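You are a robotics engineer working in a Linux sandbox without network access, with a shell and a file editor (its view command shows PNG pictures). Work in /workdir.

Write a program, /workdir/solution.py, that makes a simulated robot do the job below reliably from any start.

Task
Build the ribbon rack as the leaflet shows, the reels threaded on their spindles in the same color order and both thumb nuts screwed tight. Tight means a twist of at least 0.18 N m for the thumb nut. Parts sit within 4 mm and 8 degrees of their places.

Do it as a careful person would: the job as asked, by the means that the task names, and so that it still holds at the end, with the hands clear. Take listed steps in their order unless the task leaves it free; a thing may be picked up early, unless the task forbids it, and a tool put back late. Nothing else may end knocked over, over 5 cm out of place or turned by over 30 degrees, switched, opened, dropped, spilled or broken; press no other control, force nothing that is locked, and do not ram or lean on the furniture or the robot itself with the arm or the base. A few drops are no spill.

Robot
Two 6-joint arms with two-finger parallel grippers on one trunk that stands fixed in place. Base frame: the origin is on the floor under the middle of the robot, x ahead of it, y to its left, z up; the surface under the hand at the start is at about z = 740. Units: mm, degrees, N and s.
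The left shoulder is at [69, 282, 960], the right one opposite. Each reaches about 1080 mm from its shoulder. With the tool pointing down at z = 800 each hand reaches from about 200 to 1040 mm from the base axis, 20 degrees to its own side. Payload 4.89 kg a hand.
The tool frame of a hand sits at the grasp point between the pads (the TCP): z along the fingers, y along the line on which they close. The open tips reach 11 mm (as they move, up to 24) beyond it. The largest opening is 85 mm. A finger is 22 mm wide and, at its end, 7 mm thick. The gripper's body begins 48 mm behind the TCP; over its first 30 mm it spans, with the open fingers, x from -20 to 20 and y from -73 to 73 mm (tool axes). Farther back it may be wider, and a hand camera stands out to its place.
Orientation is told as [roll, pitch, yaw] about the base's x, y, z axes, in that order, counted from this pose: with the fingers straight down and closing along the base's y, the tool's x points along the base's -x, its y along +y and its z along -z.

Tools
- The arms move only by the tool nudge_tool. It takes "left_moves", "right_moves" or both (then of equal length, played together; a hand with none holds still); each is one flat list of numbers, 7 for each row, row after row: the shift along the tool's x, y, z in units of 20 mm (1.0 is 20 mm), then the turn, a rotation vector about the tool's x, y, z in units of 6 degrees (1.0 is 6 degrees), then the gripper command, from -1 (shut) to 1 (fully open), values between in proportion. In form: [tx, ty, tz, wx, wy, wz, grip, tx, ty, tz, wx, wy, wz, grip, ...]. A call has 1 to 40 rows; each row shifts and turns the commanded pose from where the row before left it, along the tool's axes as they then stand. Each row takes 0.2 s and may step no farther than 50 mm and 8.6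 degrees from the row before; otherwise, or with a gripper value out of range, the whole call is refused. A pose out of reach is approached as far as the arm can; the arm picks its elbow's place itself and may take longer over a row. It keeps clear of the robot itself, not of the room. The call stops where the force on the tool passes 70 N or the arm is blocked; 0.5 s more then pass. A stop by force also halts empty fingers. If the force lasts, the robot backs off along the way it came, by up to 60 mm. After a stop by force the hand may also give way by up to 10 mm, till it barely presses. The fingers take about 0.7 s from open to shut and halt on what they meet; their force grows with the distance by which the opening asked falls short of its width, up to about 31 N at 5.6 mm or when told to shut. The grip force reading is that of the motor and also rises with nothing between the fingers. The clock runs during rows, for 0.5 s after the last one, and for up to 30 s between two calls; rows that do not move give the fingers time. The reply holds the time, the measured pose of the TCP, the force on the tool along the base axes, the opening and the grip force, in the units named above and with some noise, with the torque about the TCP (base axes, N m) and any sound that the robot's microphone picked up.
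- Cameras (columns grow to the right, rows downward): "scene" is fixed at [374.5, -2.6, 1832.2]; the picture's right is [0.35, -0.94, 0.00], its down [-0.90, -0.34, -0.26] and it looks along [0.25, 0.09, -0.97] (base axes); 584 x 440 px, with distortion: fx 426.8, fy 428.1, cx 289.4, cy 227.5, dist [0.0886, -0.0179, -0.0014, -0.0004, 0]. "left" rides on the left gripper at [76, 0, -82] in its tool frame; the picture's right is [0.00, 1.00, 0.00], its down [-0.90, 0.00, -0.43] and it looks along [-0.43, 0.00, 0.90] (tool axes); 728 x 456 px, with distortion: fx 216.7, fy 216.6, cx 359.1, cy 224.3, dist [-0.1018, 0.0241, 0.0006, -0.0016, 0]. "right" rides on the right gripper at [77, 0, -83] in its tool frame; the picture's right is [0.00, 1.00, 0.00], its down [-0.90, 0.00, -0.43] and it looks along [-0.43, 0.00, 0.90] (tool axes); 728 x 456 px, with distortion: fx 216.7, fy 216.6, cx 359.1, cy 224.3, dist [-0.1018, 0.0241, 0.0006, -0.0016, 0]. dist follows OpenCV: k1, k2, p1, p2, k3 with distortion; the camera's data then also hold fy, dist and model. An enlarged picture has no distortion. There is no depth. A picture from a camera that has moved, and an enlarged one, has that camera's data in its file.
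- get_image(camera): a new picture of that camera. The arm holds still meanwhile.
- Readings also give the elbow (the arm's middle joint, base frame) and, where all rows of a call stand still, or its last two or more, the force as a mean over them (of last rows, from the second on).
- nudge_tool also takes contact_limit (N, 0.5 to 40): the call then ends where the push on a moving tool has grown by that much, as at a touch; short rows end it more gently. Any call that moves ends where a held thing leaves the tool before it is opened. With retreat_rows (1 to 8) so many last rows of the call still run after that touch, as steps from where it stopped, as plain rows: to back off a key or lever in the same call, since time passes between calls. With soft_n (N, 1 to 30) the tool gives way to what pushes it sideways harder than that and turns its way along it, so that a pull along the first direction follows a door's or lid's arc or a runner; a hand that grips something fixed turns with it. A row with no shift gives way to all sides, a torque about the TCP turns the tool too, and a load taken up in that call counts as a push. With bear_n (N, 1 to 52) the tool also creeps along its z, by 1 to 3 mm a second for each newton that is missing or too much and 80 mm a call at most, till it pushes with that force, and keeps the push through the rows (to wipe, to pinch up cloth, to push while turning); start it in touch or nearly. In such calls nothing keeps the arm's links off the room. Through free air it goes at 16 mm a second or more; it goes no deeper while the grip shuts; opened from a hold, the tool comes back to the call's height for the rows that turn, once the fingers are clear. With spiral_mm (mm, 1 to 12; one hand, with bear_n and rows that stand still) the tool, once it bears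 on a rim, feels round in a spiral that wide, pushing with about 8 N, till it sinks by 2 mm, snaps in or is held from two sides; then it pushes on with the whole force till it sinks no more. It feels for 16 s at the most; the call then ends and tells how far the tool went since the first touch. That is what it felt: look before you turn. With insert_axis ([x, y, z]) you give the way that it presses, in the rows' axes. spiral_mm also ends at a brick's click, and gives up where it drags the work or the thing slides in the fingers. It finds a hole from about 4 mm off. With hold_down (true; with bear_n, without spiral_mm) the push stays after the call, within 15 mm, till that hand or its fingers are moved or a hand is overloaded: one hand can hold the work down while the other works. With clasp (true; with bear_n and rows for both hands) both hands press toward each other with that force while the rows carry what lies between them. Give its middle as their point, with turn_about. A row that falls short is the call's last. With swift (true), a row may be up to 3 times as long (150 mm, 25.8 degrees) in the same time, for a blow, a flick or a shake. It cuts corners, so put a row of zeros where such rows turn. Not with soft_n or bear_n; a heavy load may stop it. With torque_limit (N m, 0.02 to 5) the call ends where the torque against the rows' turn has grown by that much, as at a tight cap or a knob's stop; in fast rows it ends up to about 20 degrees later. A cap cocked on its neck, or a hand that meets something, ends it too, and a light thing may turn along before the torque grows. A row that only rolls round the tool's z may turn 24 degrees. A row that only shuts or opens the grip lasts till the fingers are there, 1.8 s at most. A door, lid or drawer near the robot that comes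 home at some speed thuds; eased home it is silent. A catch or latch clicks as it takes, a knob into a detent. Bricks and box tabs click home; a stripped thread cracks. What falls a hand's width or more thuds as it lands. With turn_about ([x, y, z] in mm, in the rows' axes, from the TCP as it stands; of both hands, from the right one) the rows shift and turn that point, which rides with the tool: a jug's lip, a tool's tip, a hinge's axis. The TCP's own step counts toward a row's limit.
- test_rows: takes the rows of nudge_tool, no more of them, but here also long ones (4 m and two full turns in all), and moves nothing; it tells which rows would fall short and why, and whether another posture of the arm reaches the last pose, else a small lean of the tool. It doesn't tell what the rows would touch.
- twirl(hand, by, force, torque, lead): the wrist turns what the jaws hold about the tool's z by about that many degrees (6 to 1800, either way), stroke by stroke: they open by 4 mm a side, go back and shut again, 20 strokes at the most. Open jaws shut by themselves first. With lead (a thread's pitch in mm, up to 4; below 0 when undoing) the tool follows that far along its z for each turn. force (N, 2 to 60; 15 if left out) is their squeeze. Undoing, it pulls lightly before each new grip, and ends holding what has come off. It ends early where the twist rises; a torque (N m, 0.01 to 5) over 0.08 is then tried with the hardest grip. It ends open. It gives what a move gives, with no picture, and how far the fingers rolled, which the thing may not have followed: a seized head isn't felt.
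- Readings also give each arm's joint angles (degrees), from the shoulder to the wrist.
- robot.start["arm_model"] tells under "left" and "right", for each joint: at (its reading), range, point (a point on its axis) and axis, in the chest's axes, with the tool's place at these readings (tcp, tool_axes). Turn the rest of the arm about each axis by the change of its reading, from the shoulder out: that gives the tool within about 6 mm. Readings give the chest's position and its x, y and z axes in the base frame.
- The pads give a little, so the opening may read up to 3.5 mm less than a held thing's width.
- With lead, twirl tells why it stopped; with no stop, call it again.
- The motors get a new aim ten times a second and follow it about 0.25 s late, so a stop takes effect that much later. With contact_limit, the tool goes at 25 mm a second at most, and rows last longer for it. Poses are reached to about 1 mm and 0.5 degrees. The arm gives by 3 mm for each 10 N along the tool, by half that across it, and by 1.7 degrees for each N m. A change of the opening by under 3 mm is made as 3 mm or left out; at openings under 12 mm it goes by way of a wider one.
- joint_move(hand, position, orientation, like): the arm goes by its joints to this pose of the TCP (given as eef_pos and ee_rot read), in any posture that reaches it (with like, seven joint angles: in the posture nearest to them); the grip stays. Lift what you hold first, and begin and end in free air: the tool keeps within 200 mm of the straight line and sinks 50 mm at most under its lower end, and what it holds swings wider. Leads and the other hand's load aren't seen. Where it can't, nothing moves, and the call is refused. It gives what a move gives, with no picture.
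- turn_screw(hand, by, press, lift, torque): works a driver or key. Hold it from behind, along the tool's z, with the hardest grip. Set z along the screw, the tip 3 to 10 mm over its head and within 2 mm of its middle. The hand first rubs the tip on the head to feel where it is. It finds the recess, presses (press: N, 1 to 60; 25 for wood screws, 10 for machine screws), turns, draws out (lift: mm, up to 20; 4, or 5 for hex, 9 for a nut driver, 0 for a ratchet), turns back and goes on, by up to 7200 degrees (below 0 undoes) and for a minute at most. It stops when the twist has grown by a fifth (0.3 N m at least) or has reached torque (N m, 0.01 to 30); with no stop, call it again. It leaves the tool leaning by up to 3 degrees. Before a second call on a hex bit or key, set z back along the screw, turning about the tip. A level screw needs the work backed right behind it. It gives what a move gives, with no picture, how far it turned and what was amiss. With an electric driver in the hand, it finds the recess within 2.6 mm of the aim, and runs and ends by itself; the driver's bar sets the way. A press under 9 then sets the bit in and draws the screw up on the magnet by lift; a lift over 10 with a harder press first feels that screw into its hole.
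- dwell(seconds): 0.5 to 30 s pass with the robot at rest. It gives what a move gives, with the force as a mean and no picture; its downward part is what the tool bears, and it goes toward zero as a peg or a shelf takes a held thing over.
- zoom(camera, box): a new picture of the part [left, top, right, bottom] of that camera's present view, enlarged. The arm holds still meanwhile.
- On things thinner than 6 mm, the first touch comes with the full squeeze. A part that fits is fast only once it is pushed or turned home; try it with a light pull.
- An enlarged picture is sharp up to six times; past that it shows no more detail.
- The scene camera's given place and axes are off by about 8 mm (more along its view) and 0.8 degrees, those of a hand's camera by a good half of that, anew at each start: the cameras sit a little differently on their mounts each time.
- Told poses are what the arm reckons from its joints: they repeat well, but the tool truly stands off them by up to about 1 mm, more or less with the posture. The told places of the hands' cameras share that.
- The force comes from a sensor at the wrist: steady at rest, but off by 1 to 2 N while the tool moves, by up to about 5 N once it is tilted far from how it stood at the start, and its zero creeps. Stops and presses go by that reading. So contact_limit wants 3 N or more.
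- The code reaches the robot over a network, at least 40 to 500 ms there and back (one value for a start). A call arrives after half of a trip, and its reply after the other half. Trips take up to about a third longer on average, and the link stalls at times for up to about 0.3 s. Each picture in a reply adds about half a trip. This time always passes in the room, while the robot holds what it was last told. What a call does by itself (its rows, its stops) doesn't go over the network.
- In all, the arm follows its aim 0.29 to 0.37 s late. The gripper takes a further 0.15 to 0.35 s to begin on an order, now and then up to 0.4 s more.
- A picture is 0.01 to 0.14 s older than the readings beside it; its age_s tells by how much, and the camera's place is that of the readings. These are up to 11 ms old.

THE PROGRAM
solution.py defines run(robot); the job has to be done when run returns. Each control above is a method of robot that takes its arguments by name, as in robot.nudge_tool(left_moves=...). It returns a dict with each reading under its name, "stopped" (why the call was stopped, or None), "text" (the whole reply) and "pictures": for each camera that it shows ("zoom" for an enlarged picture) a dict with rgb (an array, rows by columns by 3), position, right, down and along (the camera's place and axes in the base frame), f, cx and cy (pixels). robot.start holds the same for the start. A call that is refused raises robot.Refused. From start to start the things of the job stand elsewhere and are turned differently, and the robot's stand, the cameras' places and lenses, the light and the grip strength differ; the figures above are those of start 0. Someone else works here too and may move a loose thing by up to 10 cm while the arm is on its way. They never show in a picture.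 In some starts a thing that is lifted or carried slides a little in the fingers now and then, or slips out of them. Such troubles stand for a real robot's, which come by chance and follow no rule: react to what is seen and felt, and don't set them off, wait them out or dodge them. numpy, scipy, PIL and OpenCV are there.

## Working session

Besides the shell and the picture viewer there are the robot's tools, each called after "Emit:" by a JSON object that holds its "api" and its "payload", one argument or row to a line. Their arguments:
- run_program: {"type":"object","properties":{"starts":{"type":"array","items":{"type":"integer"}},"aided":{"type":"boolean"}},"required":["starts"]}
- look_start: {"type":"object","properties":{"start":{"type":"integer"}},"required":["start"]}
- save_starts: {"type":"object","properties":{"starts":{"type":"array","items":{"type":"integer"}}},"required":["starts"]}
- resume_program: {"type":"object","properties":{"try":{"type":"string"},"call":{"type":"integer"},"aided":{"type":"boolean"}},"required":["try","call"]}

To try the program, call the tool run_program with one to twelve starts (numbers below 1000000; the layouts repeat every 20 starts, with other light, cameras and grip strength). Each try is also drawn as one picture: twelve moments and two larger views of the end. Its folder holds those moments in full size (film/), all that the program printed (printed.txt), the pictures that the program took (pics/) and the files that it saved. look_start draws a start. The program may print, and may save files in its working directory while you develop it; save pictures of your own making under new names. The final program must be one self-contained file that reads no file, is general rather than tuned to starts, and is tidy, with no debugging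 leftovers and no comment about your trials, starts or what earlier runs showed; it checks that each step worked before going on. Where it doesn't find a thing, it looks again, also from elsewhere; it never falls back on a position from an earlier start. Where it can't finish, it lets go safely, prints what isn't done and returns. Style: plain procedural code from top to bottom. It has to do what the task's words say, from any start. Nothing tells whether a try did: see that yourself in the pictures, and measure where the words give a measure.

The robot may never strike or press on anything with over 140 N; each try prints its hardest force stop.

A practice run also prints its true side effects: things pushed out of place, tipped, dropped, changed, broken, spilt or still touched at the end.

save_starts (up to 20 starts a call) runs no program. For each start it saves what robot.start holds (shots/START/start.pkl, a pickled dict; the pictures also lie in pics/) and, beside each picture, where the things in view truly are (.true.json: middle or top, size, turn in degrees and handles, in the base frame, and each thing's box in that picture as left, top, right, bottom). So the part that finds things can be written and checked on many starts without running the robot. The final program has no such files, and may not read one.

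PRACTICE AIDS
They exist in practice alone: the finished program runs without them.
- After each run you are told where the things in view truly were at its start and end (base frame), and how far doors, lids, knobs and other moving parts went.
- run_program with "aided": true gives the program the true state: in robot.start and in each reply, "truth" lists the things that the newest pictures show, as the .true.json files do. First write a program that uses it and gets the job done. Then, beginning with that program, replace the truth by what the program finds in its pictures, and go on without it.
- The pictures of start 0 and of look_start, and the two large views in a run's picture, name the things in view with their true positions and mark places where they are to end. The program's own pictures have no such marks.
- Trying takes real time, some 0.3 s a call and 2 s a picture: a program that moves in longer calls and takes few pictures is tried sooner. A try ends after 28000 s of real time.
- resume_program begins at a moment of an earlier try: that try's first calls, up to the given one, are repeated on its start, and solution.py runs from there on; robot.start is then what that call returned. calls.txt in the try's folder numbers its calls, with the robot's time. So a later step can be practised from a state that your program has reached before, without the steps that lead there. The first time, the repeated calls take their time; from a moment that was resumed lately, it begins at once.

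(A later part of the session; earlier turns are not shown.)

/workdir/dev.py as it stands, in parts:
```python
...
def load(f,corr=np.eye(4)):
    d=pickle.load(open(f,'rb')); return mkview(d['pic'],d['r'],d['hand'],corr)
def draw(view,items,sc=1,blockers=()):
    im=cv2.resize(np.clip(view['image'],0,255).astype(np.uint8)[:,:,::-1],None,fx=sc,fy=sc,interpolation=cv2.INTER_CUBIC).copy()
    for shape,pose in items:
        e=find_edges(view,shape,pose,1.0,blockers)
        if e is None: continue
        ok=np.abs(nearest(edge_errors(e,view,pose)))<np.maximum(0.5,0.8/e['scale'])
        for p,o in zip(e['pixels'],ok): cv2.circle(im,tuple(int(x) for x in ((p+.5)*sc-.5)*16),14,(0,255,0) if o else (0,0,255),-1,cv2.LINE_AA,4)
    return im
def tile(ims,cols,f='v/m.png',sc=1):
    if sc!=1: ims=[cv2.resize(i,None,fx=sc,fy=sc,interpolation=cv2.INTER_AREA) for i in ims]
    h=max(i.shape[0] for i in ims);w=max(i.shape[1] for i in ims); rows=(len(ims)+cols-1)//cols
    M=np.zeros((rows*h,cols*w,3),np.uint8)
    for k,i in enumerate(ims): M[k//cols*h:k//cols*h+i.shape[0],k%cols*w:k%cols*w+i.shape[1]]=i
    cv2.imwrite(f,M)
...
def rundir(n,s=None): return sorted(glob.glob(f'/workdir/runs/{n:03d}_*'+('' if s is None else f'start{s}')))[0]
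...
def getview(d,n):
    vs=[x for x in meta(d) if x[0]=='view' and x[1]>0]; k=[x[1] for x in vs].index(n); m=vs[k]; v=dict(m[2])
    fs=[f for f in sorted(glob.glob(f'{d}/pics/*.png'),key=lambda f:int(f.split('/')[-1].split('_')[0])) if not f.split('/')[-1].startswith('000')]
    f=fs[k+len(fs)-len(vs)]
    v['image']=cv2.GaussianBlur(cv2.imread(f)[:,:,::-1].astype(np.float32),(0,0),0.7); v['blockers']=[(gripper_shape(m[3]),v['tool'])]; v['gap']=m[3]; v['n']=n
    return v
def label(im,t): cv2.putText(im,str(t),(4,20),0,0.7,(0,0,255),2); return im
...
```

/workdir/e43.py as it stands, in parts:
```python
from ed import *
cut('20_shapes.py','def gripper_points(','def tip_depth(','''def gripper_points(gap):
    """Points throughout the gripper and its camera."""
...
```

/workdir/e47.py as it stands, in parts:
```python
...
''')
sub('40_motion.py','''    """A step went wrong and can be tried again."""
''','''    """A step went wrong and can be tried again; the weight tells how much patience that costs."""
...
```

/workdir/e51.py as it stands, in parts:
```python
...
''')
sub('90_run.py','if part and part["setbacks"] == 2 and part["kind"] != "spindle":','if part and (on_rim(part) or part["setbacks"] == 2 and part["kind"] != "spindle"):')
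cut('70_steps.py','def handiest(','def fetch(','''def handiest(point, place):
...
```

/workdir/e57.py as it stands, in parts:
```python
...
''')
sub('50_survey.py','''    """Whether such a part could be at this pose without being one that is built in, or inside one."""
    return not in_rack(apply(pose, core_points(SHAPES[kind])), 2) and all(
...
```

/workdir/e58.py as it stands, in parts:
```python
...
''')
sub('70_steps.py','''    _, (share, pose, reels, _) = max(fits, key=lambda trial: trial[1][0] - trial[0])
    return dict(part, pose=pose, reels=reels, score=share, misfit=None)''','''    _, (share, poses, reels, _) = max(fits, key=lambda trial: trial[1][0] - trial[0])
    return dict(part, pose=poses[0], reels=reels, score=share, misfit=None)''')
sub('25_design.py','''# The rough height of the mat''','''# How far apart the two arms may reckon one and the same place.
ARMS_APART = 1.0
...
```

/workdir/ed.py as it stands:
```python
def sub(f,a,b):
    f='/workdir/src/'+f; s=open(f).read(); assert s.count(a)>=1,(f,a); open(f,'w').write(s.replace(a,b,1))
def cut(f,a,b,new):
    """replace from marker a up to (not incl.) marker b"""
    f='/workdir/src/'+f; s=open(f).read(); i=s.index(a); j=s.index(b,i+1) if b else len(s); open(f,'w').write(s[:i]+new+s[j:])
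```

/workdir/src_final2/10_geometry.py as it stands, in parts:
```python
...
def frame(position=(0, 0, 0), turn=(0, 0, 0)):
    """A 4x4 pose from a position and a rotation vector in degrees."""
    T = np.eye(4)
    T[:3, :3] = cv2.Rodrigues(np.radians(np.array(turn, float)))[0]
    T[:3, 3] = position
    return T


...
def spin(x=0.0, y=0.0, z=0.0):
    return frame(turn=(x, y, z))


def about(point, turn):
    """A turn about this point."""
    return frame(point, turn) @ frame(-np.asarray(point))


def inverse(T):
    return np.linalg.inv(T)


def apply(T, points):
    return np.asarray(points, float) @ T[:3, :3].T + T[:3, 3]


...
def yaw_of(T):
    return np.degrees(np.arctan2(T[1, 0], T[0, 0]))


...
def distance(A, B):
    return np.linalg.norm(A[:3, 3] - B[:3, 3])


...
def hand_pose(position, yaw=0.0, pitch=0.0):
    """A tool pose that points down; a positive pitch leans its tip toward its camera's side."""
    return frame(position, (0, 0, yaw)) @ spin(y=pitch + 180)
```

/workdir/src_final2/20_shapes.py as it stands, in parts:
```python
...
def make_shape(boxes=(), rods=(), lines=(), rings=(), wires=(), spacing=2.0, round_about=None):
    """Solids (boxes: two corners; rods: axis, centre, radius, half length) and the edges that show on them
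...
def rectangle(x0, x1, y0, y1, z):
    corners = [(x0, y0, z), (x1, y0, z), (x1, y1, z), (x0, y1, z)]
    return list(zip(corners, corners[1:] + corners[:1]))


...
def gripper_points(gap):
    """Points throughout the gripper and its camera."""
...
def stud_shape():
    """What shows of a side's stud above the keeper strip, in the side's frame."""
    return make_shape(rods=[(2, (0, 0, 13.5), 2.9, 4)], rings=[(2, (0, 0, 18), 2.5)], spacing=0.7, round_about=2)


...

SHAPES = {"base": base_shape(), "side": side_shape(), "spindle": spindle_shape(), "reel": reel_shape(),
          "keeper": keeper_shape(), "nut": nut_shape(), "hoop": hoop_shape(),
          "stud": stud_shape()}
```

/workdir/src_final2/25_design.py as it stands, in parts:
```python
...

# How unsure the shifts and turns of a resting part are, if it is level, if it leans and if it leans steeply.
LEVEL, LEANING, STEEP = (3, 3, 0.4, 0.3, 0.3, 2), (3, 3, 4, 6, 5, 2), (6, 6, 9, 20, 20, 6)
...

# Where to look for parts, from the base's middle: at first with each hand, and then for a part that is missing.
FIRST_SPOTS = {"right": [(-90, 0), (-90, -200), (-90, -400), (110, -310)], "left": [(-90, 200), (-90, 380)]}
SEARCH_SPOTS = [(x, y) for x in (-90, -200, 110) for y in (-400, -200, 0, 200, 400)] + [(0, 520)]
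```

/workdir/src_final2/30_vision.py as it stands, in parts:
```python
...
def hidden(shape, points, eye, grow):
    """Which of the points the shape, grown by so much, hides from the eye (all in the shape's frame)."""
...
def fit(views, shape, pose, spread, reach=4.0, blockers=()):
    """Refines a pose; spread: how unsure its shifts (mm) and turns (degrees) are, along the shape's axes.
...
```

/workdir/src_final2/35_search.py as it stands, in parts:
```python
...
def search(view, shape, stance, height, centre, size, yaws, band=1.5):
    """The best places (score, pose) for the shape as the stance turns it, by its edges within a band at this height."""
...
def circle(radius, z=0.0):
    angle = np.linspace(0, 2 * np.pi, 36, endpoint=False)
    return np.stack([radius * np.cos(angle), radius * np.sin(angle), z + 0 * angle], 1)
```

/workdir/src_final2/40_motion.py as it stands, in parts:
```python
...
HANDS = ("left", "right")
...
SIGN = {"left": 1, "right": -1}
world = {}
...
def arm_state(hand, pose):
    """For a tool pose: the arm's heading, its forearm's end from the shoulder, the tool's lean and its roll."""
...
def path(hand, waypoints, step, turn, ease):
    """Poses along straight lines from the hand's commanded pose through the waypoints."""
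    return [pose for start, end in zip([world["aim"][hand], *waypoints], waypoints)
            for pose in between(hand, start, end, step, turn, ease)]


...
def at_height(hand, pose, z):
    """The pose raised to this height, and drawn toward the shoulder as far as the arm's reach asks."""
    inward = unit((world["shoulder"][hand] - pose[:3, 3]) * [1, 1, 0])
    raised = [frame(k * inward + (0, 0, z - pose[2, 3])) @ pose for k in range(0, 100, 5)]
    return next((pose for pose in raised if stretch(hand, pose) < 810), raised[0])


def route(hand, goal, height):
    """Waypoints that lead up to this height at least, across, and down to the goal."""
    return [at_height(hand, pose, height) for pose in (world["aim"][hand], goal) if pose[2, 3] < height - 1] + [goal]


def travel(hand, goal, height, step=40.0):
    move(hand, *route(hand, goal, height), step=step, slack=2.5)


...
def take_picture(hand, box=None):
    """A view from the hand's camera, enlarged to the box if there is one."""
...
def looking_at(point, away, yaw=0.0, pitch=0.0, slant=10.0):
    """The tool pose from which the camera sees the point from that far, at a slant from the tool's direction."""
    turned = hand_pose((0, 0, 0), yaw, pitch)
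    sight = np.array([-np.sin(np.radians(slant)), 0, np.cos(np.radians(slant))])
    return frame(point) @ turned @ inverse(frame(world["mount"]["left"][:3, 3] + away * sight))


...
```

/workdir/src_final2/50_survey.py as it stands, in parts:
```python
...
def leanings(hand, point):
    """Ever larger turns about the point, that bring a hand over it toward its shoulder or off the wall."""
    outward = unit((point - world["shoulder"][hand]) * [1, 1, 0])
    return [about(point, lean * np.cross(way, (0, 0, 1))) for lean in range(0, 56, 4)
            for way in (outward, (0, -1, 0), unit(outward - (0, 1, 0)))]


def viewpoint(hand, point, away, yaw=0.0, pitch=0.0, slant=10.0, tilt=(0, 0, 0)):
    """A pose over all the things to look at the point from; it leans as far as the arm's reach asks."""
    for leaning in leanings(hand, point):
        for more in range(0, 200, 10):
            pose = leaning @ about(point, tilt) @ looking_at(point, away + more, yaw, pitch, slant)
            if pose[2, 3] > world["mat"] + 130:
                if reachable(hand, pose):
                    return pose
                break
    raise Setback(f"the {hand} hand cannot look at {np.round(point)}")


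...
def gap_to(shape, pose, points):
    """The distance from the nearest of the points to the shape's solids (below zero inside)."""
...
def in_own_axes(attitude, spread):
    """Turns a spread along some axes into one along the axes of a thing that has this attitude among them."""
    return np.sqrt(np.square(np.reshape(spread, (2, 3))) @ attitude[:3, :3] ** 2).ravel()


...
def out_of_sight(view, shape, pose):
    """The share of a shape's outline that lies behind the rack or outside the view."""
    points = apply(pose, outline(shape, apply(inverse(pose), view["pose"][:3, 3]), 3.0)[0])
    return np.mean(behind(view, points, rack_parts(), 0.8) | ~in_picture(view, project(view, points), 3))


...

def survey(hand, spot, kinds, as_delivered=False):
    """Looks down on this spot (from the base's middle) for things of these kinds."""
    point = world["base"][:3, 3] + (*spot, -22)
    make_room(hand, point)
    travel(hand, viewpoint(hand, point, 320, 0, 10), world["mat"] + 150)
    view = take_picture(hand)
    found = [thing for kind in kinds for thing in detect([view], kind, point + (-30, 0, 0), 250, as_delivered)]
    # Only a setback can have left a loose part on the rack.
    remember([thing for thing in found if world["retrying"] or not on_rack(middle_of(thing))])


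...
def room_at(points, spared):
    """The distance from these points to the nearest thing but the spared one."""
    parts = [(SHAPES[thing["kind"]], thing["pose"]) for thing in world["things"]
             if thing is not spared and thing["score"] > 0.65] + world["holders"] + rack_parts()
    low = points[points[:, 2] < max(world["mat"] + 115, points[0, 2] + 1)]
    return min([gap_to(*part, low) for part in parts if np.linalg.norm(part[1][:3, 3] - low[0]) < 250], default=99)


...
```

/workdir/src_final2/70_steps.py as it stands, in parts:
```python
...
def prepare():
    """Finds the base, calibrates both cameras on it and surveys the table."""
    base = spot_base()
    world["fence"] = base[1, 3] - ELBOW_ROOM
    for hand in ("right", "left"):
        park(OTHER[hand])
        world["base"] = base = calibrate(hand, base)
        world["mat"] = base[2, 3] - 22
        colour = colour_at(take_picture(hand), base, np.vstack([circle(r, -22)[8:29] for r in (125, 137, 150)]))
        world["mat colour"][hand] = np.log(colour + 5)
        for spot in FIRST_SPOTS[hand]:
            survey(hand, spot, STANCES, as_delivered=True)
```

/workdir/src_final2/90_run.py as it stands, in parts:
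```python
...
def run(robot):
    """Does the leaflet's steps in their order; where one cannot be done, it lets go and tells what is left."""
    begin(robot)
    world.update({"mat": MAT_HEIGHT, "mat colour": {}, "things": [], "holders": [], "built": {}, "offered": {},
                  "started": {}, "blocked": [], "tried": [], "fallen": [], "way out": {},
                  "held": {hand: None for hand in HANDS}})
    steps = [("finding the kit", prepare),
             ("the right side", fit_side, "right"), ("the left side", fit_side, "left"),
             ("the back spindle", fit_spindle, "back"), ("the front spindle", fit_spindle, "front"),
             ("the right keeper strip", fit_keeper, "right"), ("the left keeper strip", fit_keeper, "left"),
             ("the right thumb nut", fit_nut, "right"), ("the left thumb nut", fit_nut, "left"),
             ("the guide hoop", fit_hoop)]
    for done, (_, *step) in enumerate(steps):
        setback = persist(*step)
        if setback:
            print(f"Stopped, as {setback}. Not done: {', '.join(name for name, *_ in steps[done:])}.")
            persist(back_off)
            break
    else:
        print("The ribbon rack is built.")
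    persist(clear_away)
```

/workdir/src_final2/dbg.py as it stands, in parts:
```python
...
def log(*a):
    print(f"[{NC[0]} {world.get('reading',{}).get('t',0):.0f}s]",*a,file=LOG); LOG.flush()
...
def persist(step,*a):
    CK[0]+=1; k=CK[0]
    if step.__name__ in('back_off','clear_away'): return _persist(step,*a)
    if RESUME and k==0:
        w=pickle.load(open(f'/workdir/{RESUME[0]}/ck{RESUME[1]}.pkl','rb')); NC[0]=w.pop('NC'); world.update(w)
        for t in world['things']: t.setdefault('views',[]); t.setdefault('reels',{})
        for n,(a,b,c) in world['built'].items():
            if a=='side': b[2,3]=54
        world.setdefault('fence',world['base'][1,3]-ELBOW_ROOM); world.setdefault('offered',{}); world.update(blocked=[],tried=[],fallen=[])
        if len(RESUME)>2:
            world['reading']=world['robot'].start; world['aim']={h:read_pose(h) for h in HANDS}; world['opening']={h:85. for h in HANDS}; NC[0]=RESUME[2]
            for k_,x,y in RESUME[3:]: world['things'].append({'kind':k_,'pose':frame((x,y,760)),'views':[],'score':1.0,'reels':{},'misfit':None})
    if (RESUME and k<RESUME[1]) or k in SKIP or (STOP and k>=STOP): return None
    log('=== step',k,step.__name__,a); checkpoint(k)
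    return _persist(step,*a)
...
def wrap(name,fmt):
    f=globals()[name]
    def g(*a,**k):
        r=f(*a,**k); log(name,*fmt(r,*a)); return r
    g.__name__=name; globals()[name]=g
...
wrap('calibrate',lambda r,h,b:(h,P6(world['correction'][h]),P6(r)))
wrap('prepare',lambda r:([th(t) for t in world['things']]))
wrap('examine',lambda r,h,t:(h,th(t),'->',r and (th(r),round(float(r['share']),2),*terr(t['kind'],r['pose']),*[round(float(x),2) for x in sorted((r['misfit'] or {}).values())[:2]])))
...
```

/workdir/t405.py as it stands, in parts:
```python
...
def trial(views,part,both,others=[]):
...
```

```bash
cd /workdir && cat > /tmp/a.py <<'E'
exec(open('dev.py').read())
import re,time
LEAF=make_shape([((0,-210,-170),(297,210,0))],lines=rectangle(0,297,-210,210,0),spacing=1.5)
TUB=make_shape([((-133,-133,-58),(133,133,0))],lines=rectangle(-133,133,-133,133,0),spacing=1.5)
ims=[];out={}
for s in (202,203,204,206,211,215,218,219):
    d=rundir(65,s)
    base=np.array([float(x) for x in re.search(r'VIEW 15 \[([^\]]*)\]',open(d+'/log.txt').read()).group(1).split()][:3]); mat=base[2]-22
    for n in (15,17,19):
        v=getview(d,n); t=time.time()
        st=spin(y=-60)
        hits=search(v,LEAF,st,mat,base+(240,-20,0),400,range(-40,41,4),50)
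        res=[]
        for sc,p in hits[:3]:
            for reach in (30,10): p,sh=fit([v],LEAF,p,in_own_axes(st,(reach/2,reach/2,2,0.3,0.5,reach/10)),reach)
            res.append((sh,sc,p))
        sh,sc,p=max(res,key=lambda r:r[0])
        h2=search(v,TUB,np.eye(4),mat+50,base+(310,-480,0),300,range(-12,13,3))
        print(s,n,[(round(a,2),round(float(b),2)) for a,b,_ in res],p[:3,3]-base,round(yaw_of(p),1),'tub',[round(float(h[0]),2) for h in h2[:2]],h2 and h2[0][1][:3,3]-base,round(time.time()-t,1))
        if n==15:
            ims.append(label(draw(v,[(LEAF,p)]+[(TUB,h[1]) for h in h2[:1]]),s)); out[s%20]=(base,p)
pickle.dump(out,open('/tmp/leaf.pkl','wb'))
tile(ims,3,sc=0.85)
E
python3 /tmp/a.py | cut -c1-300
```

```text
202 15 [(np.float64(0.92), 0.8), (np.float64(0.54), 0.66), (np.float64(0.52), 0.66)] [236.74 -51.25 -18.94] -16.8 tub [0.59, 0.42] [ 311.25 -483.75   28.  ] 1.1
202 17 [(np.float64(1.0), 0.76), (np.float64(0.46), 0.7), (np.float64(0.67), 0.67)] [237.04 -53.9  -18.99] -16.6 tub [0.77, 0.5] [ 311.25 -482.5    28.  ] 1.1
202 19 [(np.float64(0.84), 0.86), (np.float64(0.44), 0.69), (np.float64(0.55), 0.67)] [238.95 -57.14 -20.87] -16.8 tub [0.54, 0.34] [ 312.5 -485.    28. ] 1.1
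203 15 [(np.float64(0.88), 0.67), (np.float64(0.59), 0.64), (np.float64(0.53), 0.61)] [180.51  22.88 -18.83] 9.1 tub [0.6, 0.44] [ 311.25 -482.5    28.  ] 1.0
203 17 [(np.float64(0.48), 0.7), (np.float64(0.41), 0.69), (np.float64(0.53), 0.67)] [ 129.17 -131.36  -17.17] -1.3 tub [0.78, 0.49] [ 311.25 -482.5    28.  ] 1.2
203 19 [(np.float64(0.87), 0.7), (np.float64(0.49), 0.65), (np.float64(0.48), 0.63)] [178.52  21.83 -18.52] 9.1 tub [0.64, 0.4] [ 310.   -483.75   28.  ] 1.0
204 15 [(np.float64(0.88), 0.67), (np.float64(0.5), 0.6), (np.float64(0.45), 0.57)] [207.46 -75.77 -17.87] 1.3 tub [0.55, 0.41] [ 308.75 -482.5    28.  ] 1.0
204 17 [(np.float64(0.41), 0.68), (np.float64(0.47), 0.65), (np.float64(0.44), 0.63)] [130.59 -84.35 -24.29] 0.1 tub [0.78, 0.47] [ 310.  -482.5   28. ] 1.1
204 19 [(np.float64(0.86), 0.68), (np.float64(0.47), 0.62), (np.float64(0.48), 0.62)] [206.45 -76.28 -18.08] 1.4 tub [0.56, 0.45] [ 307.5  -483.75   28.  ] 1.0
206 15 [(np.float64(0.93), 0.87), (np.float64(0.46), 0.7), (np.float64(0.57), 0.68)] [216.19  39.87 -18.45] -20.8 tub [0.63, 0.44] [ 310.  -482.5   28. ] 1.0
206 17 [(np.float64(0.98), 0.87), (np.float64(0.59), 0.72), (np.float64(0.61), 0.7)] [216.34  35.1  -17.17] -20.5 tub [0.82, 0.5] [ 311.25 -482.5    28.  ] 1.2
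206 19 [(np.float64(0.9), 0.89), (np.float64(0.66), 0.69), (np.float64(0.56), 0.68)] [215.07  40.75 -18.51] -20.9 tub [0.67, 0.42] [ 310.  -482.5   28. ] 1.0
211 15 [(np.float64(0.54), 0.68), (np.float64(0.45), 0.67), (np.float64(0.97), 0.66)] [213.74  60.77 -18.5 ] -16.9 tub [0.49, 0.38] [ 313.75 -485.     28.  ] 1.1
211 17 [(np.float64(0.55), 0.72), (np.float64(0.49), 0.72), (np.float64(0.95), 0.7)] [212.91  56.64 -19.03] -16.9 tub [0.72, 0.49] [ 312.5  -483.75   28.  ] 1.1
211 19 [(np.float64(0.86), 0.69), (np.float64(0.5), 0.68), (np.float64(0.54), 0.68)] [216.17  63.51 -19.47] -17.1 tub [0.52, 0.36] [ 315.  -487.5   28. ] 1.0
215 15 [(np.float64(0.94), 0.68), (np.float64(0.53), 0.68), (np.float64(0.59), 0.63)] [186.93  63.38 -19.16] -9.2 tub [0.64, 0.45] [ 311.25 -483.75   28.  ] 1.0
215 17 [(np.float64(0.58), 0.68), (np.float64(0.49), 0.68), (np.float64(0.48), 0.68)] [130.24  39.91 -28.8 ] -0.7 tub [0.82, 0.5] [ 311.25 -483.75   28.  ] 1.2
215 19 [(np.float64(0.93), 0.68), (np.float64(0.52), 0.66), (np.float64(0.52), 0.63)] [186.37  64.25 -18.93] -9.4 tub [0.67, 0.46] [ 310. -485.   28.] 1.0
218 15 [(np.float64(0.87), 0.85), (np.float64(0.51), 0.69), (np.float64(0.65), 0.64)] [ 159.55 -101.47  -19.12] -4.1 tub [0.45, 0.29] [ 305.   -483.75   28.  ] 1.0
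218 17 [(np.float64(0.88), 0.85), (np.float64(0.7), 0.71), (np.float64(0.62), 0.71)] [ 161.57 -102.98  -19.54] -3.4 tub [0.68, 0.5] [ 311.25 -483.75   28.  ] 1.1
218 19 [(np.float64(0.91), 0.82), (np.float64(0.53), 0.69), (np.float64(0.59), 0.64)] [ 158.37 -101.01  -19.24] -4.0 tub [0.41, 0.35] [ 303.75 -485.     28.  ] 1.0
219 15 [(np.float64(0.94), 0.88), (np.float64(0.94), 0.71), (np.float64(0.57), 0.69)] [199.24  45.19 -19.31] 7.8 tub [0.56, 0.42] [ 312.5  -483.75   28.  ] 1.1
219 17 [(np.float64(0.96), 0.89), (np.float64(0.64), 0.72), (np.float64(0.58), 0.7)] [199.06  40.65 -19.47] 8.4 tub [0.78, 0.5] [ 311.25 -483.75   28.  ] 1.1
219 19 [(np.float64(0.92), 0.88), (np.float64(0.92), 0.72), (np.float64(0.57), 0.69)] [198.66  45.09 -18.43] 7.8 tub [0.6, 0.4] [ 312.5  -486.25   28.  ] 1.0
```

View /workdir/v/m.png

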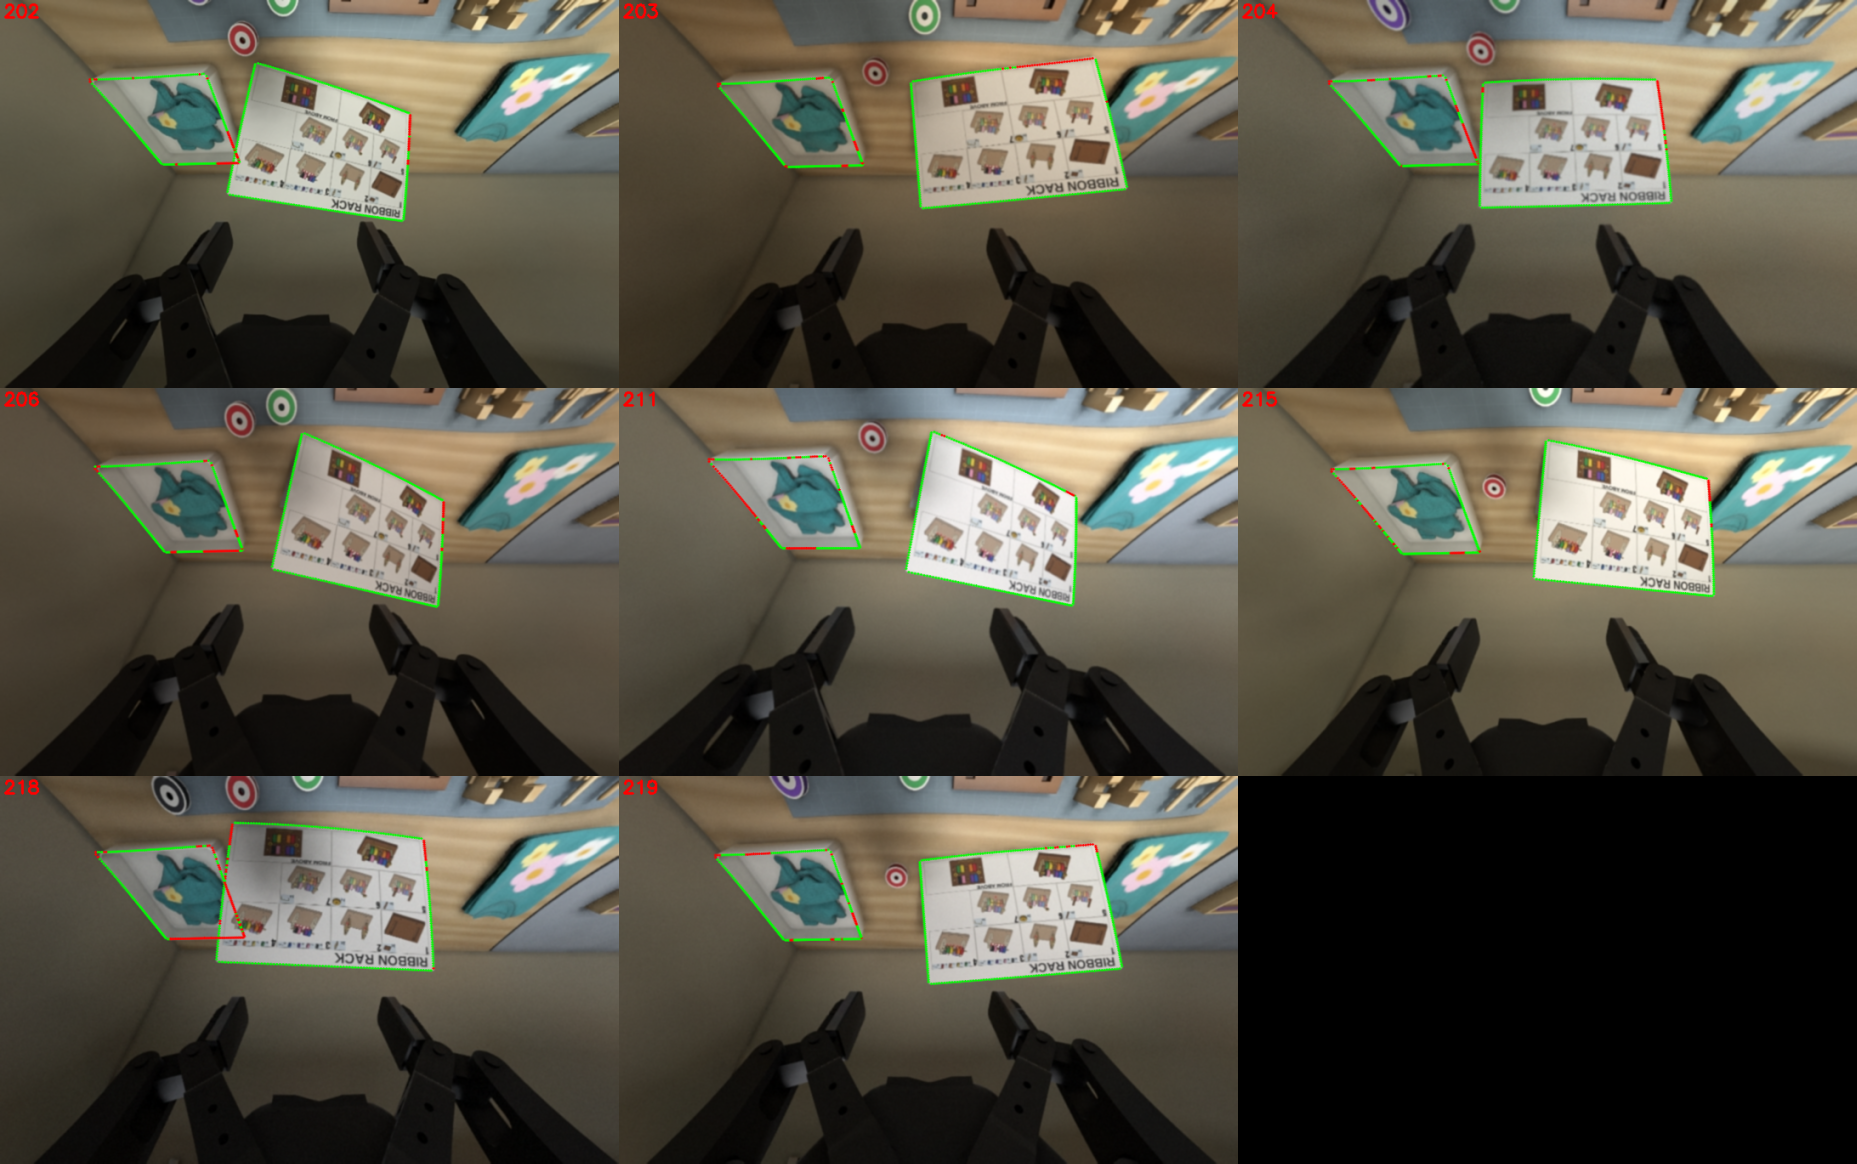

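```bash
cd /workdir && cat ed.py && cat > /tmp/e.py <<'E'
exec(open('ed.py').read())
sub('20_shapes.py','''SHAPES = {"base"''','''def leaflet_shape():
    """The leaflet on its stand; the origin is in the middle of its foot, and x runs up the sheet."""
    return make_shape([((0, -210, -170), (297, 210, 0))], lines=rectangle(0, 297, -210, 210, 0), spacing=1.5)


def tub_shape():
    """The tub of cloths; the origin is in the middle of its rim."""
    return make_shape([((-133, -133, -58), (133, 133, 0))], lines=rectangle(-133, 133, -133, 133, 0), spacing=1.5)


SHAPES = {"base"''')
sub('20_shapes.py','''"stud": stud_shape()}''','''"stud": stud_shape(), "leaflet": leaflet_shape(), "tub": tub_shape()}''')
sub('25_design.py','''# How unsure the shifts''','''# How the things rest that stand behind the mat and that the hands have to keep clear of.
FIXTURES = {"leaflet": (spin(y=-60), 2, 50, range(-40, 41, 4)), "tub": (np.eye(4), 50, 1.5, range(-16, 17, 4))}

# How unsure the shifts''')
sub('25_design.py','''SEARCH_SPOTS = [''','''FIXTURE_SPOTS = [(330, -150), (330, -330), (330, 0)]
SEARCH_SPOTS = [''')
sub('40_motion.py','''def route(hand, goal, height):
    """Waypoints that lead up to this height at least, across, and down to the goal."""
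    return [at_height(hand, pose, height) for pose in (world["aim"][hand], goal) if pose[2, 3] < height - 1] + [goal]
''','''def off_fixtures(points):
    """The distance from these points to the leaflet's stand or the tub."""
    return min((gap_to(SHAPES[kind], pose, points) for kind, pose in world["fixtures"].items()), default=99)


def route(hand, goal, height):
    """Waypoints that lead up to this height at least, across clear of the leaflet, and down to the goal."""
    gripper = gripper_points(world["opening"][hand])
    routes = [[at_height(hand, pose, z) for pose in (world["aim"][hand], goal) if pose[2, 3] < z - 1] + [goal]
              for z in height + np.arange(0, 200, 45)]
    rooms = [min(20, *(off_fixtures(apply(pose, gripper)) for pose in path(hand, way, 30, 15, ease=False)))
             for way in routes]
    return next(way for way, room in zip(routes, rooms) if room > max(rooms) - 5)
''')
sub('50_survey.py','''    for leaning in leanings(hand, point):
        for more in range(0, 200, 10):
            pose = leaning @ about(point, tilt) @ looking_at(point, away + more, yaw, pitch, slant)
            if pose[2, 3] > world["mat"] + 130:
''','''    gripper = gripper_points(world["opening"][hand])
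    for leaning in leanings(hand, point):
        for more in range(0, 200, 10):
            pose = leaning @ about(point, tilt) @ looking_at(point, away + more, yaw, pitch, slant)
            if pose[2, 3] > world["mat"] + 130 and off_fixtures(apply(pose, gripper)) > 25:
''')
sub('50_survey.py','''def survey(hand, spot''','''def find_fixtures(hand):
    """Looks behind the mat for the leaflet's stand and the tub, from one spot after another."""
    for spot in FIXTURE_SPOTS:
        missing = [kind for kind in FIXTURES if kind not in world["fixtures"]]
        if not missing:
            return
        point = world["base"][:3, 3] + (*spot, 60)
        travel(hand, viewpoint(hand, point, 480, 0, -28), world["mat"] + 240)
        view = take_picture(hand)
        for kind in missing:
            attitude, height, band, yaws = FIXTURES[kind]
            spread, best = in_own_axes(attitude, (5, 5, 1, 0.2, 0.3, 1)), 0.75
            for _, pose in search(view, SHAPES[kind], attitude, world["mat"] + height, point, 520, yaws, band)[:10]:
                for loose in (3, 1):
                    pose, share = fit([view], SHAPES[kind], pose, loose * spread, 10 * loose)
                if share > best:
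                    best, world["fixtures"][kind] = share, pose


def survey(hand, spot''')
sub('50_survey.py','''    return min([gap_to(*part, low) for part in parts if np.linalg.norm(part[1][:3, 3] - low[0]) < 250], default=99)''',
'''    return min([gap_to(*part, low) for part in parts if np.linalg.norm(part[1][:3, 3] - low[0]) < 250]
               + [off_fixtures(points) - 8])''')
sub('70_steps.py','''        for spot in FIRST_SPOTS[hand]:''','''        if hand == "right":
            find_fixtures(hand)
        for spot in FIRST_SPOTS[hand]:''')
sub('90_run.py','''                  "held": {hand: None for hand in HANDS}})''','''                  "held": {hand: None for hand in HANDS}})''')
sub('90_run.py','''"way out": {},''','''"way out": {}, "fixtures": {},''')
E
python3 /tmp/e.py; cat > /tmp/a.py <<'E'
exec(open('dev.py').read())
import re,time
for s in (202,203,204,206,211,215,218,219):
    d=rundir(65,s)
    base=np.array([float(x) for x in re.search(r'VIEW 15 \[([^\]]*)\]',open(d+'/log.txt').read()).group(1).split()[:3]); mat=base[2]-22
    for n,spot in zip((15,17,19),FIXTURE_SPOTS):
        view=getview(d,n); point=base+(*spot,60); o=[];t=time.time()
        for kind in FIXTURES:
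            attitude, height, band, yaws = FIXTURES[kind]
            spread = in_own_axes(attitude, (5, 5, 1, 0.2, 0.3, 1)); R=[]
            for k,(_, pose) in enumerate(search(view, SHAPES[kind], attitude, mat + height, point, 520, yaws, band)[:10]):
                for loose in (3, 1):
                    pose, share = fit([view], SHAPES[kind], pose, loose * spread, 10 * loose)
                R.append((round(float(share),2),k,pose))
            R.sort(key=lambda r:-r[0]); other=[r[0] for r in R if distance(r[2],R[0][2])>15]
            o+=[kind,R[0][:2],other[:1],(R[0][2][:3,3]-base).round(),round(yaw_of(R[0][2]))]
        print(s,n,*o,round(time.time()-t,1))
E
python3 /tmp/a.py
```

```text
def sub(f,a,b):
    f='/workdir/src/'+f; s=open(f).read(); assert s.count(a)>=1,(f,a); open(f,'w').write(s.replace(a,b,1))
def cut(f,a,b,new):
    """replace from marker a up to (not incl.) marker b"""
    f='/workdir/src/'+f; s=open(f).read(); i=s.index(a); j=s.index(b,i+1) if b else len(s); open(f,'w').write(s[:i]+new+s[j:])  File "/tmp/a.py", line 5
    base=np.array([float(x) for x in re.search(r'VIEW 15 \[([^\]]*)\]',open(d+'/log.txt').read()).group(1).split()[:3]); mat=base[2]-22
                                                                                                                      ^
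SyntaxError: closing parenthesis ')' does not match opening parenthesis '['
```

```bash
cd /workdir && sed -i 's/split()\[:3\]);/split()][:3]);/' /tmp/a.py && python3 /tmp/a.py
```

```text
202 15 leaflet (0.92, 0) [0.61] [238. -51. -20.] -17 tub (0.87, 1) [0.71] [ 305. -474.   37.] 0 2.3
202 17 leaflet (0.85, 1) [0.64] [245. -51. -24.] -17 tub (0.91, 6) [0.9] [ 308. -477.   36.] -1 2.3
202 19 leaflet (0.89, 0) [0.57] [236. -51. -18.] -17 tub (0.6, 4) [0.58] [252. 162.  25.] 0 2.4
203 15 leaflet (0.87, 8) [0.76] [179.  22. -18.] 9 tub (0.9, 0) [0.61] [ 310. -482.   31.] 0 2.4
203 17 leaflet (0.56, 8) [0.55] [199. -93. -18.] 9 tub (0.94, 0) [0.68] [ 310. -482.   32.] 0 2.4
203 19 leaflet (0.86, 0) [0.53] [179.  22. -19.] 9 tub (0.9, 3) [0.59] [ 310. -482.   30.] 0 2.3
204 15 leaflet (0.88, 0) [0.54] [207. -76. -18.] 1 tub (0.85, 0) [0.58] [ 306. -476.   33.] -1 2.3
204 17 leaflet (0.9, 3) [0.63] [210. -78. -19.] 2 tub (0.95, 0) [0.67] [ 309. -482.   31.] -1 2.3
204 19 leaflet (0.86, 0) [0.59] [206. -76. -18.] 1 tub (0.61, 0) [0.52] [253. 160.  29.] -1 2.3
206 15 leaflet (0.93, 0) [0.62] [216.  40. -18.] -21 tub (0.92, 0) [0.6] [ 309. -481.   31.] 0 2.4
206 17 leaflet (0.98, 0) [0.61] [216.  35. -17.] -21 tub (0.94, 0) [0.7] [ 310. -482.   32.] 0 2.3
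206 19 leaflet (0.79, 4) [0.65] [213.  36. -18.] -21 tub (0.91, 8) [0.7] [ 309. -480.   31.] 0 2.3
211 15 leaflet (0.56, 3) [0.56] [129. 136. -26.] 2 tub (0.91, 1) [0.68] [ 307. -479.   37.] 1 2.4
211 17 leaflet (0.95, 8) [0.65] [213.  57. -19.] -17 tub (0.93, 0) [0.64] [ 311. -482.   33.] 0 2.4
211 19 leaflet (0.88, 0) [0.64] [214.  63. -18.] -17 tub (0.91, 4) [0.67] [ 307. -477.   37.] 1 2.4
215 15 leaflet (0.94, 7) [0.54] [187.  63. -19.] -9 tub (0.96, 0) [0.71] [ 309. -482.   32.] 0 2.4
215 17 leaflet (0.7, 8) [0.59] [130.  59. -23.] -7 tub (0.94, 0) [0.69] [ 309. -482.   32.] 0 2.3
215 19 leaflet (0.93, 1) [0.56] [186.  64. -19.] -9 tub (0.93, 2) [0.71] [ 309. -482.   32.] 0 2.4
218 15 leaflet (0.87, 0) [0.65] [ 160. -102.  -19.] -4 tub (0.66, 0) [0.65] [ 308. -480.   31.] -1 2.4
218 17 leaflet (0.9, 0) [0.7] [ 162. -102.  -19.] -4 tub (0.86, 0) [0.71] [ 309. -483.   32.] 0 2.4
218 19 leaflet (0.91, 0) [0.66] [ 158. -101.  -19.] -4 tub (0.68, 2) [0.65] [ 460. -152.   28.] -4 2.5
219 15 leaflet (0.93, 0) [0.59] [199.  45. -19.] 8 tub (0.89, 0) [0.63] [ 306. -479.   36.] 0 2.6
219 17 leaflet (0.95, 2) [0.58] [199.  41. -19.] 8 tub (0.95, 0) [0.69] [ 308. -482.   32.] 0 2.4
219 19 leaflet (0.93, 1) [0.59] [199.  45. -18.] 8 tub (0.64, 4) [0.62] [530. 134.  28.] 7 2.7
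```

```bash
cd /workdir && sed -i 's/band)\[:10\]/band)[:40]/' /tmp/a.py && python3 /tmp/a.py
```

```text
202 15 leaflet (0.92, 0) [0.62] [238. -51. -20.] -17 tub (0.87, 1) [0.71] [ 305. -474.   37.] 0 4.4
202 17 leaflet (0.85, 1) [0.64] [245. -51. -24.] -17 tub (0.91, 6) [0.9] [ 308. -477.   36.] -1 4.7
202 19 leaflet (0.89, 0) [0.65] [236. -51. -18.] -17 tub (0.83, 28) [0.82] [-14. 250.  28.] 0 4.6
203 15 leaflet (0.87, 8) [0.76] [179.  22. -18.] 9 tub (0.9, 0) [0.88] [ 310. -482.   31.] 0 4.6
203 17 leaflet (0.97, 10) [0.79] [181.  18. -19.] 10 tub (0.94, 0) [0.79] [ 310. -482.   32.] 0 3.9
203 19 leaflet (0.87, 26) [0.59] [179.  22. -19.] 9 tub (0.94, 20) [0.91] [ -18. -248.   27.] 0 4.8
204 15 leaflet (0.88, 0) [0.59] [207. -76. -18.] 1 tub (0.85, 0) [0.63] [ 306. -476.   33.] -1 4.8
204 17 leaflet (0.9, 3) [0.63] [210. -78. -19.] 2 tub (0.95, 0) [0.67] [ 309. -482.   31.] -1 4.3
204 19 leaflet (0.86, 0) [0.63] [206. -76. -18.] 1 tub (0.89, 16) [0.8] [-12. 227.  27.] 0 3.8
206 15 leaflet (0.93, 0) [0.62] [216.  40. -18.] -21 tub (0.92, 0) [0.62] [ 309. -481.   31.] 0 3.9
206 17 leaflet (0.98, 0) [0.61] [216.  35. -17.] -21 tub (0.94, 0) [0.8] [ 310. -482.   32.] 0 3.8
206 19 leaflet (0.79, 4) [0.65] [213.  36. -18.] -21 tub (0.91, 8) [0.86] [ 309. -480.   31.] 0 4.2
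211 15 leaflet (0.96, 18) [0.64] [214.  61. -18.] -17 tub (0.91, 1) [0.78] [ 307. -479.   37.] 1 4.1
211 17 leaflet (0.95, 8) [0.82] [213.  57. -19.] -17 tub (0.93, 0) [0.64] [ 311. -482.   33.] 0 3.6
211 19 leaflet (0.88, 0) [0.64] [214.  63. -18.] -17 tub (0.91, 4) [0.73] [ 307. -477.   37.] 1 3.8
215 15 leaflet (0.94, 7) [0.88] [187.  63. -19.] -9 tub (0.96, 0) [0.71] [ 309. -482.   32.] 0 4.3
215 17 leaflet (1.0, 11) [0.7] [187.  59. -19.] -9 tub (0.94, 0) [0.79] [ 309. -482.   32.] 0 3.6
215 19 leaflet (0.93, 1) [0.57] [186.  64. -19.] -9 tub (0.93, 2) [0.73] [ 309. -482.   32.] 0 4.5
218 15 leaflet (0.87, 0) [0.65] [ 160. -102.  -19.] -4 tub (0.7, 11) [0.66] [459. -53.  28.] -4 4.3
218 17 leaflet (0.9, 0) [0.77] [ 162. -102.  -19.] -4 tub (0.86, 0) [0.71] [ 309. -483.   32.] 0 3.9
218 19 leaflet (0.91, 0) [0.66] [ 158. -101.  -19.] -4 tub (0.83, 34) [0.68] [-11. 225.  28.] 0 4.3
219 15 leaflet (0.93, 0) [0.6] [199.  45. -19.] 8 tub (0.89, 0) [0.63] [ 306. -479.   36.] 0 4.0
219 17 leaflet (0.95, 2) [0.79] [199.  41. -19.] 8 tub (0.95, 0) [0.81] [ 308. -482.   32.] 0 3.6
219 19 leaflet (0.93, 1) [0.59] [199.  45. -18.] 8 tub (0.89, 20) [0.64] [ 306. -476.   37.] 0 4.3
```

```bash
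cd /workdir && cat > /tmp/a.py <<'E'
exec(open('dev.py').read())
import re,time
for s in (202,203,204,206,211,215,218,219):
    d=rundir(65,s)
    base=np.array([float(x) for x in re.search(r'VIEW 15 \[([^\]]*)\]',open(d+'/log.txt').read()).group(1).split()][:3]); mat=base[2]-22
    world.update(base=frame(base),built={})
    for n,spot in zip((15,17,19),[(330, -150), (330, -330), (330, 0)]):
        view=getview(d,n); point=base+(*spot,60); o=[];t=time.time()
        for kind in FIXTURES:
            attitude, height, band, yaws = FIXTURES[kind]
            spread = in_own_axes(attitude, (5, 5, 1, 0.2, 0.3, 1)); R=[]
            hits=[p for _,p in search(view, SHAPES[kind], attitude, mat + height, point, 520, yaws, band) if p[0,3]>base[0]+140]
            for k,pose in enumerate(hits[:15]):
                for loose in (3, 1):
                    pose, share = fit([view], SHAPES[kind], pose, loose * spread, 10 * loose)
                share-=out_of_sight(view,SHAPES[kind],pose)
                R.append((round(float(share),2),k,pose))
            R.sort(key=lambda r:-r[0]); other=[r[0] for r in R if distance(r[2],R[0][2])>25]
            o+=[kind,R[0][:2],other[:1],(R[0][2][:3,3]-base).round(),round(yaw_of(R[0][2]))]
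        print(s,n,*o,round(time.time()-t,1))
E
python3 /tmp/a.py
```

```text
202 15 leaflet (0.92, 0) [0.62] [238. -51. -20.] -17 tub (0.87, 1) [0.71] [ 305. -474.   37.] 0 2.9
202 17 leaflet (0.85, 0) [0.64] [245. -51. -24.] -17 tub (0.91, 6) [0.64] [ 308. -477.   36.] -1 2.9
202 19 leaflet (0.89, 0) [0.65] [236. -51. -18.] -17 tub (0.6, 4) [0.58] [252. 162.  25.] 0 2.8
203 15 leaflet (0.87, 0) [0.6] [179.  22. -18.] 9 tub (0.9, 0) [0.61] [ 310. -482.   31.] 0 2.8
203 17 leaflet (0.74, 2) [0.56] [181.  18. -19.] 10 tub (0.94, 0) [0.68] [ 310. -482.   32.] 0 2.8
203 19 leaflet (0.87, 10) [0.59] [179.  22. -19.] 9 tub (0.91, 12) [0.59] [ 304. -477.   34.] 0 2.8
204 15 leaflet (0.88, 0) [0.59] [207. -76. -18.] 1 tub (0.85, 0) [0.63] [ 306. -476.   33.] -1 3.2
204 17 leaflet (0.9, 1) [0.63] [210. -78. -19.] 2 tub (0.95, 0) [0.67] [ 309. -482.   31.] -1 2.8
204 19 leaflet (0.86, 0) [0.61] [206. -76. -18.] 1 tub (0.61, 0) [0.52] [253. 160.  29.] -1 2.7
206 15 leaflet (0.93, 0) [0.62] [216.  40. -18.] -21 tub (0.92, 0) [0.62] [ 309. -481.   31.] 0 2.7
206 17 leaflet (0.98, 0) [0.61] [216.  35. -17.] -21 tub (0.94, 0) [0.7] [ 310. -482.   32.] 0 2.9
206 19 leaflet (0.76, 3) [0.65] [213.  36. -18.] -21 tub (0.91, 8) [0.7] [ 309. -480.   31.] 0 3.0
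211 15 leaflet (0.96, 9) [0.64] [214.  61. -18.] -17 tub (0.91, 1) [0.69] [ 307. -479.   37.] 1 2.9
211 17 leaflet (0.95, 0) [0.82] [213.  57. -19.] -17 tub (0.93, 0) [0.64] [ 311. -482.   33.] 0 2.9
211 19 leaflet (0.88, 0) [0.64] [214.  63. -18.] -17 tub (0.89, 13) [0.73] [ 313. -482.   33.] 0 2.8
215 15 leaflet (0.94, 0) [0.57] [187.  63. -19.] -9 tub (0.96, 0) [0.71] [ 309. -482.   32.] 0 2.8
215 17 leaflet (1.0, 2) [0.36] [187.  59. -19.] -9 tub (0.94, 0) [0.69] [ 309. -482.   32.] 0 2.9
215 19 leaflet (0.93, 0) [0.28] [186.  64. -19.] -9 tub (0.93, 2) [0.73] [ 309. -482.   32.] 0 2.9
218 15 leaflet (0.87, 0) [0.54] [ 160. -102.  -19.] -4 tub (0.7, 11) [0.66] [459. -53.  28.] -4 2.9
218 17 leaflet (0.9, 0) [0.62] [ 162. -102.  -19.] -4 tub (0.86, 0) [0.71] [ 309. -483.   32.] 0 2.9
218 19 leaflet (0.91, 0) [0.52] [ 158. -101.  -19.] -4 tub (0.68, 2) [0.65] [ 460. -152.   28.] -4 2.8
219 15 leaflet (0.93, 0) [0.59] [199.  45. -19.] 8 tub (0.89, 0) [0.63] [ 306. -479.   36.] 0 3.0
219 17 leaflet (0.79, 1) [0.56] [199.  41. -19.] 8 tub (0.95, 0) [0.69] [ 308. -482.   32.] 0 3.2
219 19 leaflet (0.93, 1) [0.58] [199.  45. -18.] 8 tub (0.88, 14) [0.64] [ 311. -481.   32.] 0 3.1
```

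```bash
cd /workdir && cat > /tmp/e.py <<'E'
exec(open('ed.py').read())
cut('50_survey.py','def find_fixtures(hand):','def survey(hand, spot','''def sight_fixture(view, kind, centre):
    """The likeliest place (share, pose) behind the base for the leaflet's stand or the tub."""
    shape, (attitude, height, band, yaws) = SHAPES[kind], FIXTURES[kind]
    hits = search(view, shape, attitude, world["mat"] + height, centre, 520, yaws, band)
    fits = []
    for pose in [pose for _, pose in hits if pose[0, 3] > world["base"][0, 3] + 140][:15]:
        for loose in (3, 1):
            pose, share = fit([view], shape, pose, loose * in_own_axes(attitude, (5, 5, 1, 0.2, 0.3, 1)), 10 * loose)
        fits.append((share - out_of_sight(view, shape, pose), pose))
    return max(fits, key=lambda trial: trial[0], default=(0, None))


def find_fixtures(hand):
    """Looks for the leaflet's stand and the tub, from one spot after another."""
    for spot in FIXTURE_SPOTS:
        point = world["base"][:3, 3] + (*spot, 60)
        travel(hand, viewpoint(hand, point, 480, 0, -28), world["mat"] + 240)
        view = take_picture(hand)
        for kind in FIXTURES.keys() - world["fixtures"].keys():
            share, pose = sight_fixture(view, kind, point)
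            if share > 0.8:
                world["fixtures"][kind] = pose
        if len(world["fixtures"]) == len(FIXTURES):
            return


''')
sub('25_design.py','''# Where to look for parts, from the base's middle: at first with each hand, and then for a part that is missing.
FIRST_SPOTS = {"right": [(-90, 0), (-90, -200), (-90, -400), (110, -310)], "left": [(-90, 200), (-90, 380)]}
FIXTURE_SPOTS = [(330, -150), (330, -330), (330, 0)]
''','''# Where to look, from the base's middle: for the fixtures, for the parts with each hand, and for a missing part.
FIXTURE_SPOTS = [(330, -150), (330, -330), (330, 0)]
FIRST_SPOTS = {"right": [(-90, 0), (-90, -200), (-90, -400), (110, -310)], "left": [(-90, 200), (-90, 380)]}
''')
sub('dbg.py',"wrap('prepare',","""wrap('sight_fixture',lambda r,v,k,c:(k,round(float(r[0]),2),r[1] is not None and (r[1]-world['base'])[:3,3].round()))
_play0=play
def play(hand,poses,**o):
    if world.get('fixtures'):
        g=gripper_points(world['opening'][hand]); m=min(off_fixtures(apply(p,g)) for p in poses)
        if m<30: log('NEARFIX',hand,round(m,1),(poses[-1]-world['base'])[:3,3].round())
    return _play0(hand,poses,**o)
_route=route
def route(hand,goal,height):
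    r=_route(hand,goal,height)
    if len(r)>1 and r[0][2,3]>height+1: log('RAISED',hand,round(r[0][2,3]-height))
    return r
wrap('prepare',""")
sub('dbg.py',"world.setdefault('offered',{});","world.setdefault('offered',{}); world.setdefault('fixtures',{});")
E
python3 /tmp/e.py; cat > /tmp/b.py <<'E'
exec(open('dev.py').read())
L=pickle.load(open('/tmp/leaf.pkl','rb'))
R={15:(256,-271),19:(265,-222),3:(188,-262),11:(150,-230),4:(120,-230),2:(100,-220),6:(90,-200),18:(60,-200)}
for lay,(base,leaf) in L.items():
    w=pickle.load(open(rundir(65,200+lay)+'/world.pkl','rb')); world.clear(); world.update(w)
    world['opening']={h:85 for h in HANDS}
    hand='right'; 
    for fix in ({},{'leaflet':leaf,'tub':frame(base+(310,-482,30))}):
        out=[]
        point=base+(*R[lay],-19)
        for tries in range(3):
          for ang in (0,90):
            along=spin(z=ang)[:3,0]
            world['fixtures']=fix
            heading = arm_state(hand, hand_pose(point))[0] + 40 * SIGN[hand] * (tries == 2)
            inward = np.sign(np.cross(along, (0, 0, 1)) @ (np.array([0, 0.5 * world["shoulder"][hand][1], 0]) - point))
            for tilt in ((28, -20, 36)[tries] * inward * along, (0, 0, 0))[:2 if ang else 1]:
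                try: p=viewpoint(hand, point, 168, heading, 8, 5, tilt)
                except Setback: out.append('X'); continue
                cam=(p@world['mount'][hand])[:3,3]
                hid=hidden(SHAPES['leaflet'],apply(inverse(leaf),point+circle(28,11)),apply(inverse(leaf),cam),0).mean()
                out.append(f"{gap_to(SHAPES['leaflet'],leaf,apply(p,gripper_points(85))):.0f}/{np.linalg.norm(cam-point):.0f}"+('H' if hid else ''))
        print(lay,bool(fix),*out)
E
python3 /tmp/b.py
```

```text
2 False 86/228 99/198 57/218 53/228 49/228 57/218 64/218 124/208 49/228
2 True 86/228 99/198 57/218 53/228 49/228 57/218 64/218 124/208 49/228
3 False 25/208 66/198 62/208 104/218 64/208 62/208 37/198 132/218 107/218
3 True 25/208 66/198 62/208 104/218 64/208 62/208 37/198 132/218 107/218
4 False 49/238 112/198 65/228 74/238 10/248 65/228 42/218 146/218 60/228
4 True 49/238 112/198 65/228 74/238 28/248 65/228 42/218 146/218 60/228
6 False 54/238 86/198 36/228 33/238 -5/248 36/228 96/268 102/208 20/228
6 True 54/238 86/198 36/228 33/238 27/258 36/228 96/268 102/208 29/248
11 False 9/218 37/198 18/208 58/228 30/218 18/208 -2/208 92/208 45/218
11 True 32/248 37/198 26/228 58/228 30/218 26/228 29/268 92/208 45/218
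15 False -27/208 28/198 36/208 90/218 46/208 36/208 7/198 90/208 86/218
15 True 30/338 28/198 36/208 90/218 46/208 36/208 30/338 90/208 86/218
18 False 45/237 117/207 60/227 68/237 -10/257 60/227 60/257 136/207 58/227
18 True 45/237 117/207 60/227 68/237 27/277 60/227 60/257 136/207 58/227
19 False -37/228 18/198 1/218 62/228 10/218 1/218 -30/208 76/208 63/228
19 True 30/338 31/228 27/288 62/228 30/278 27/288 28/358 76/208 63/228
```

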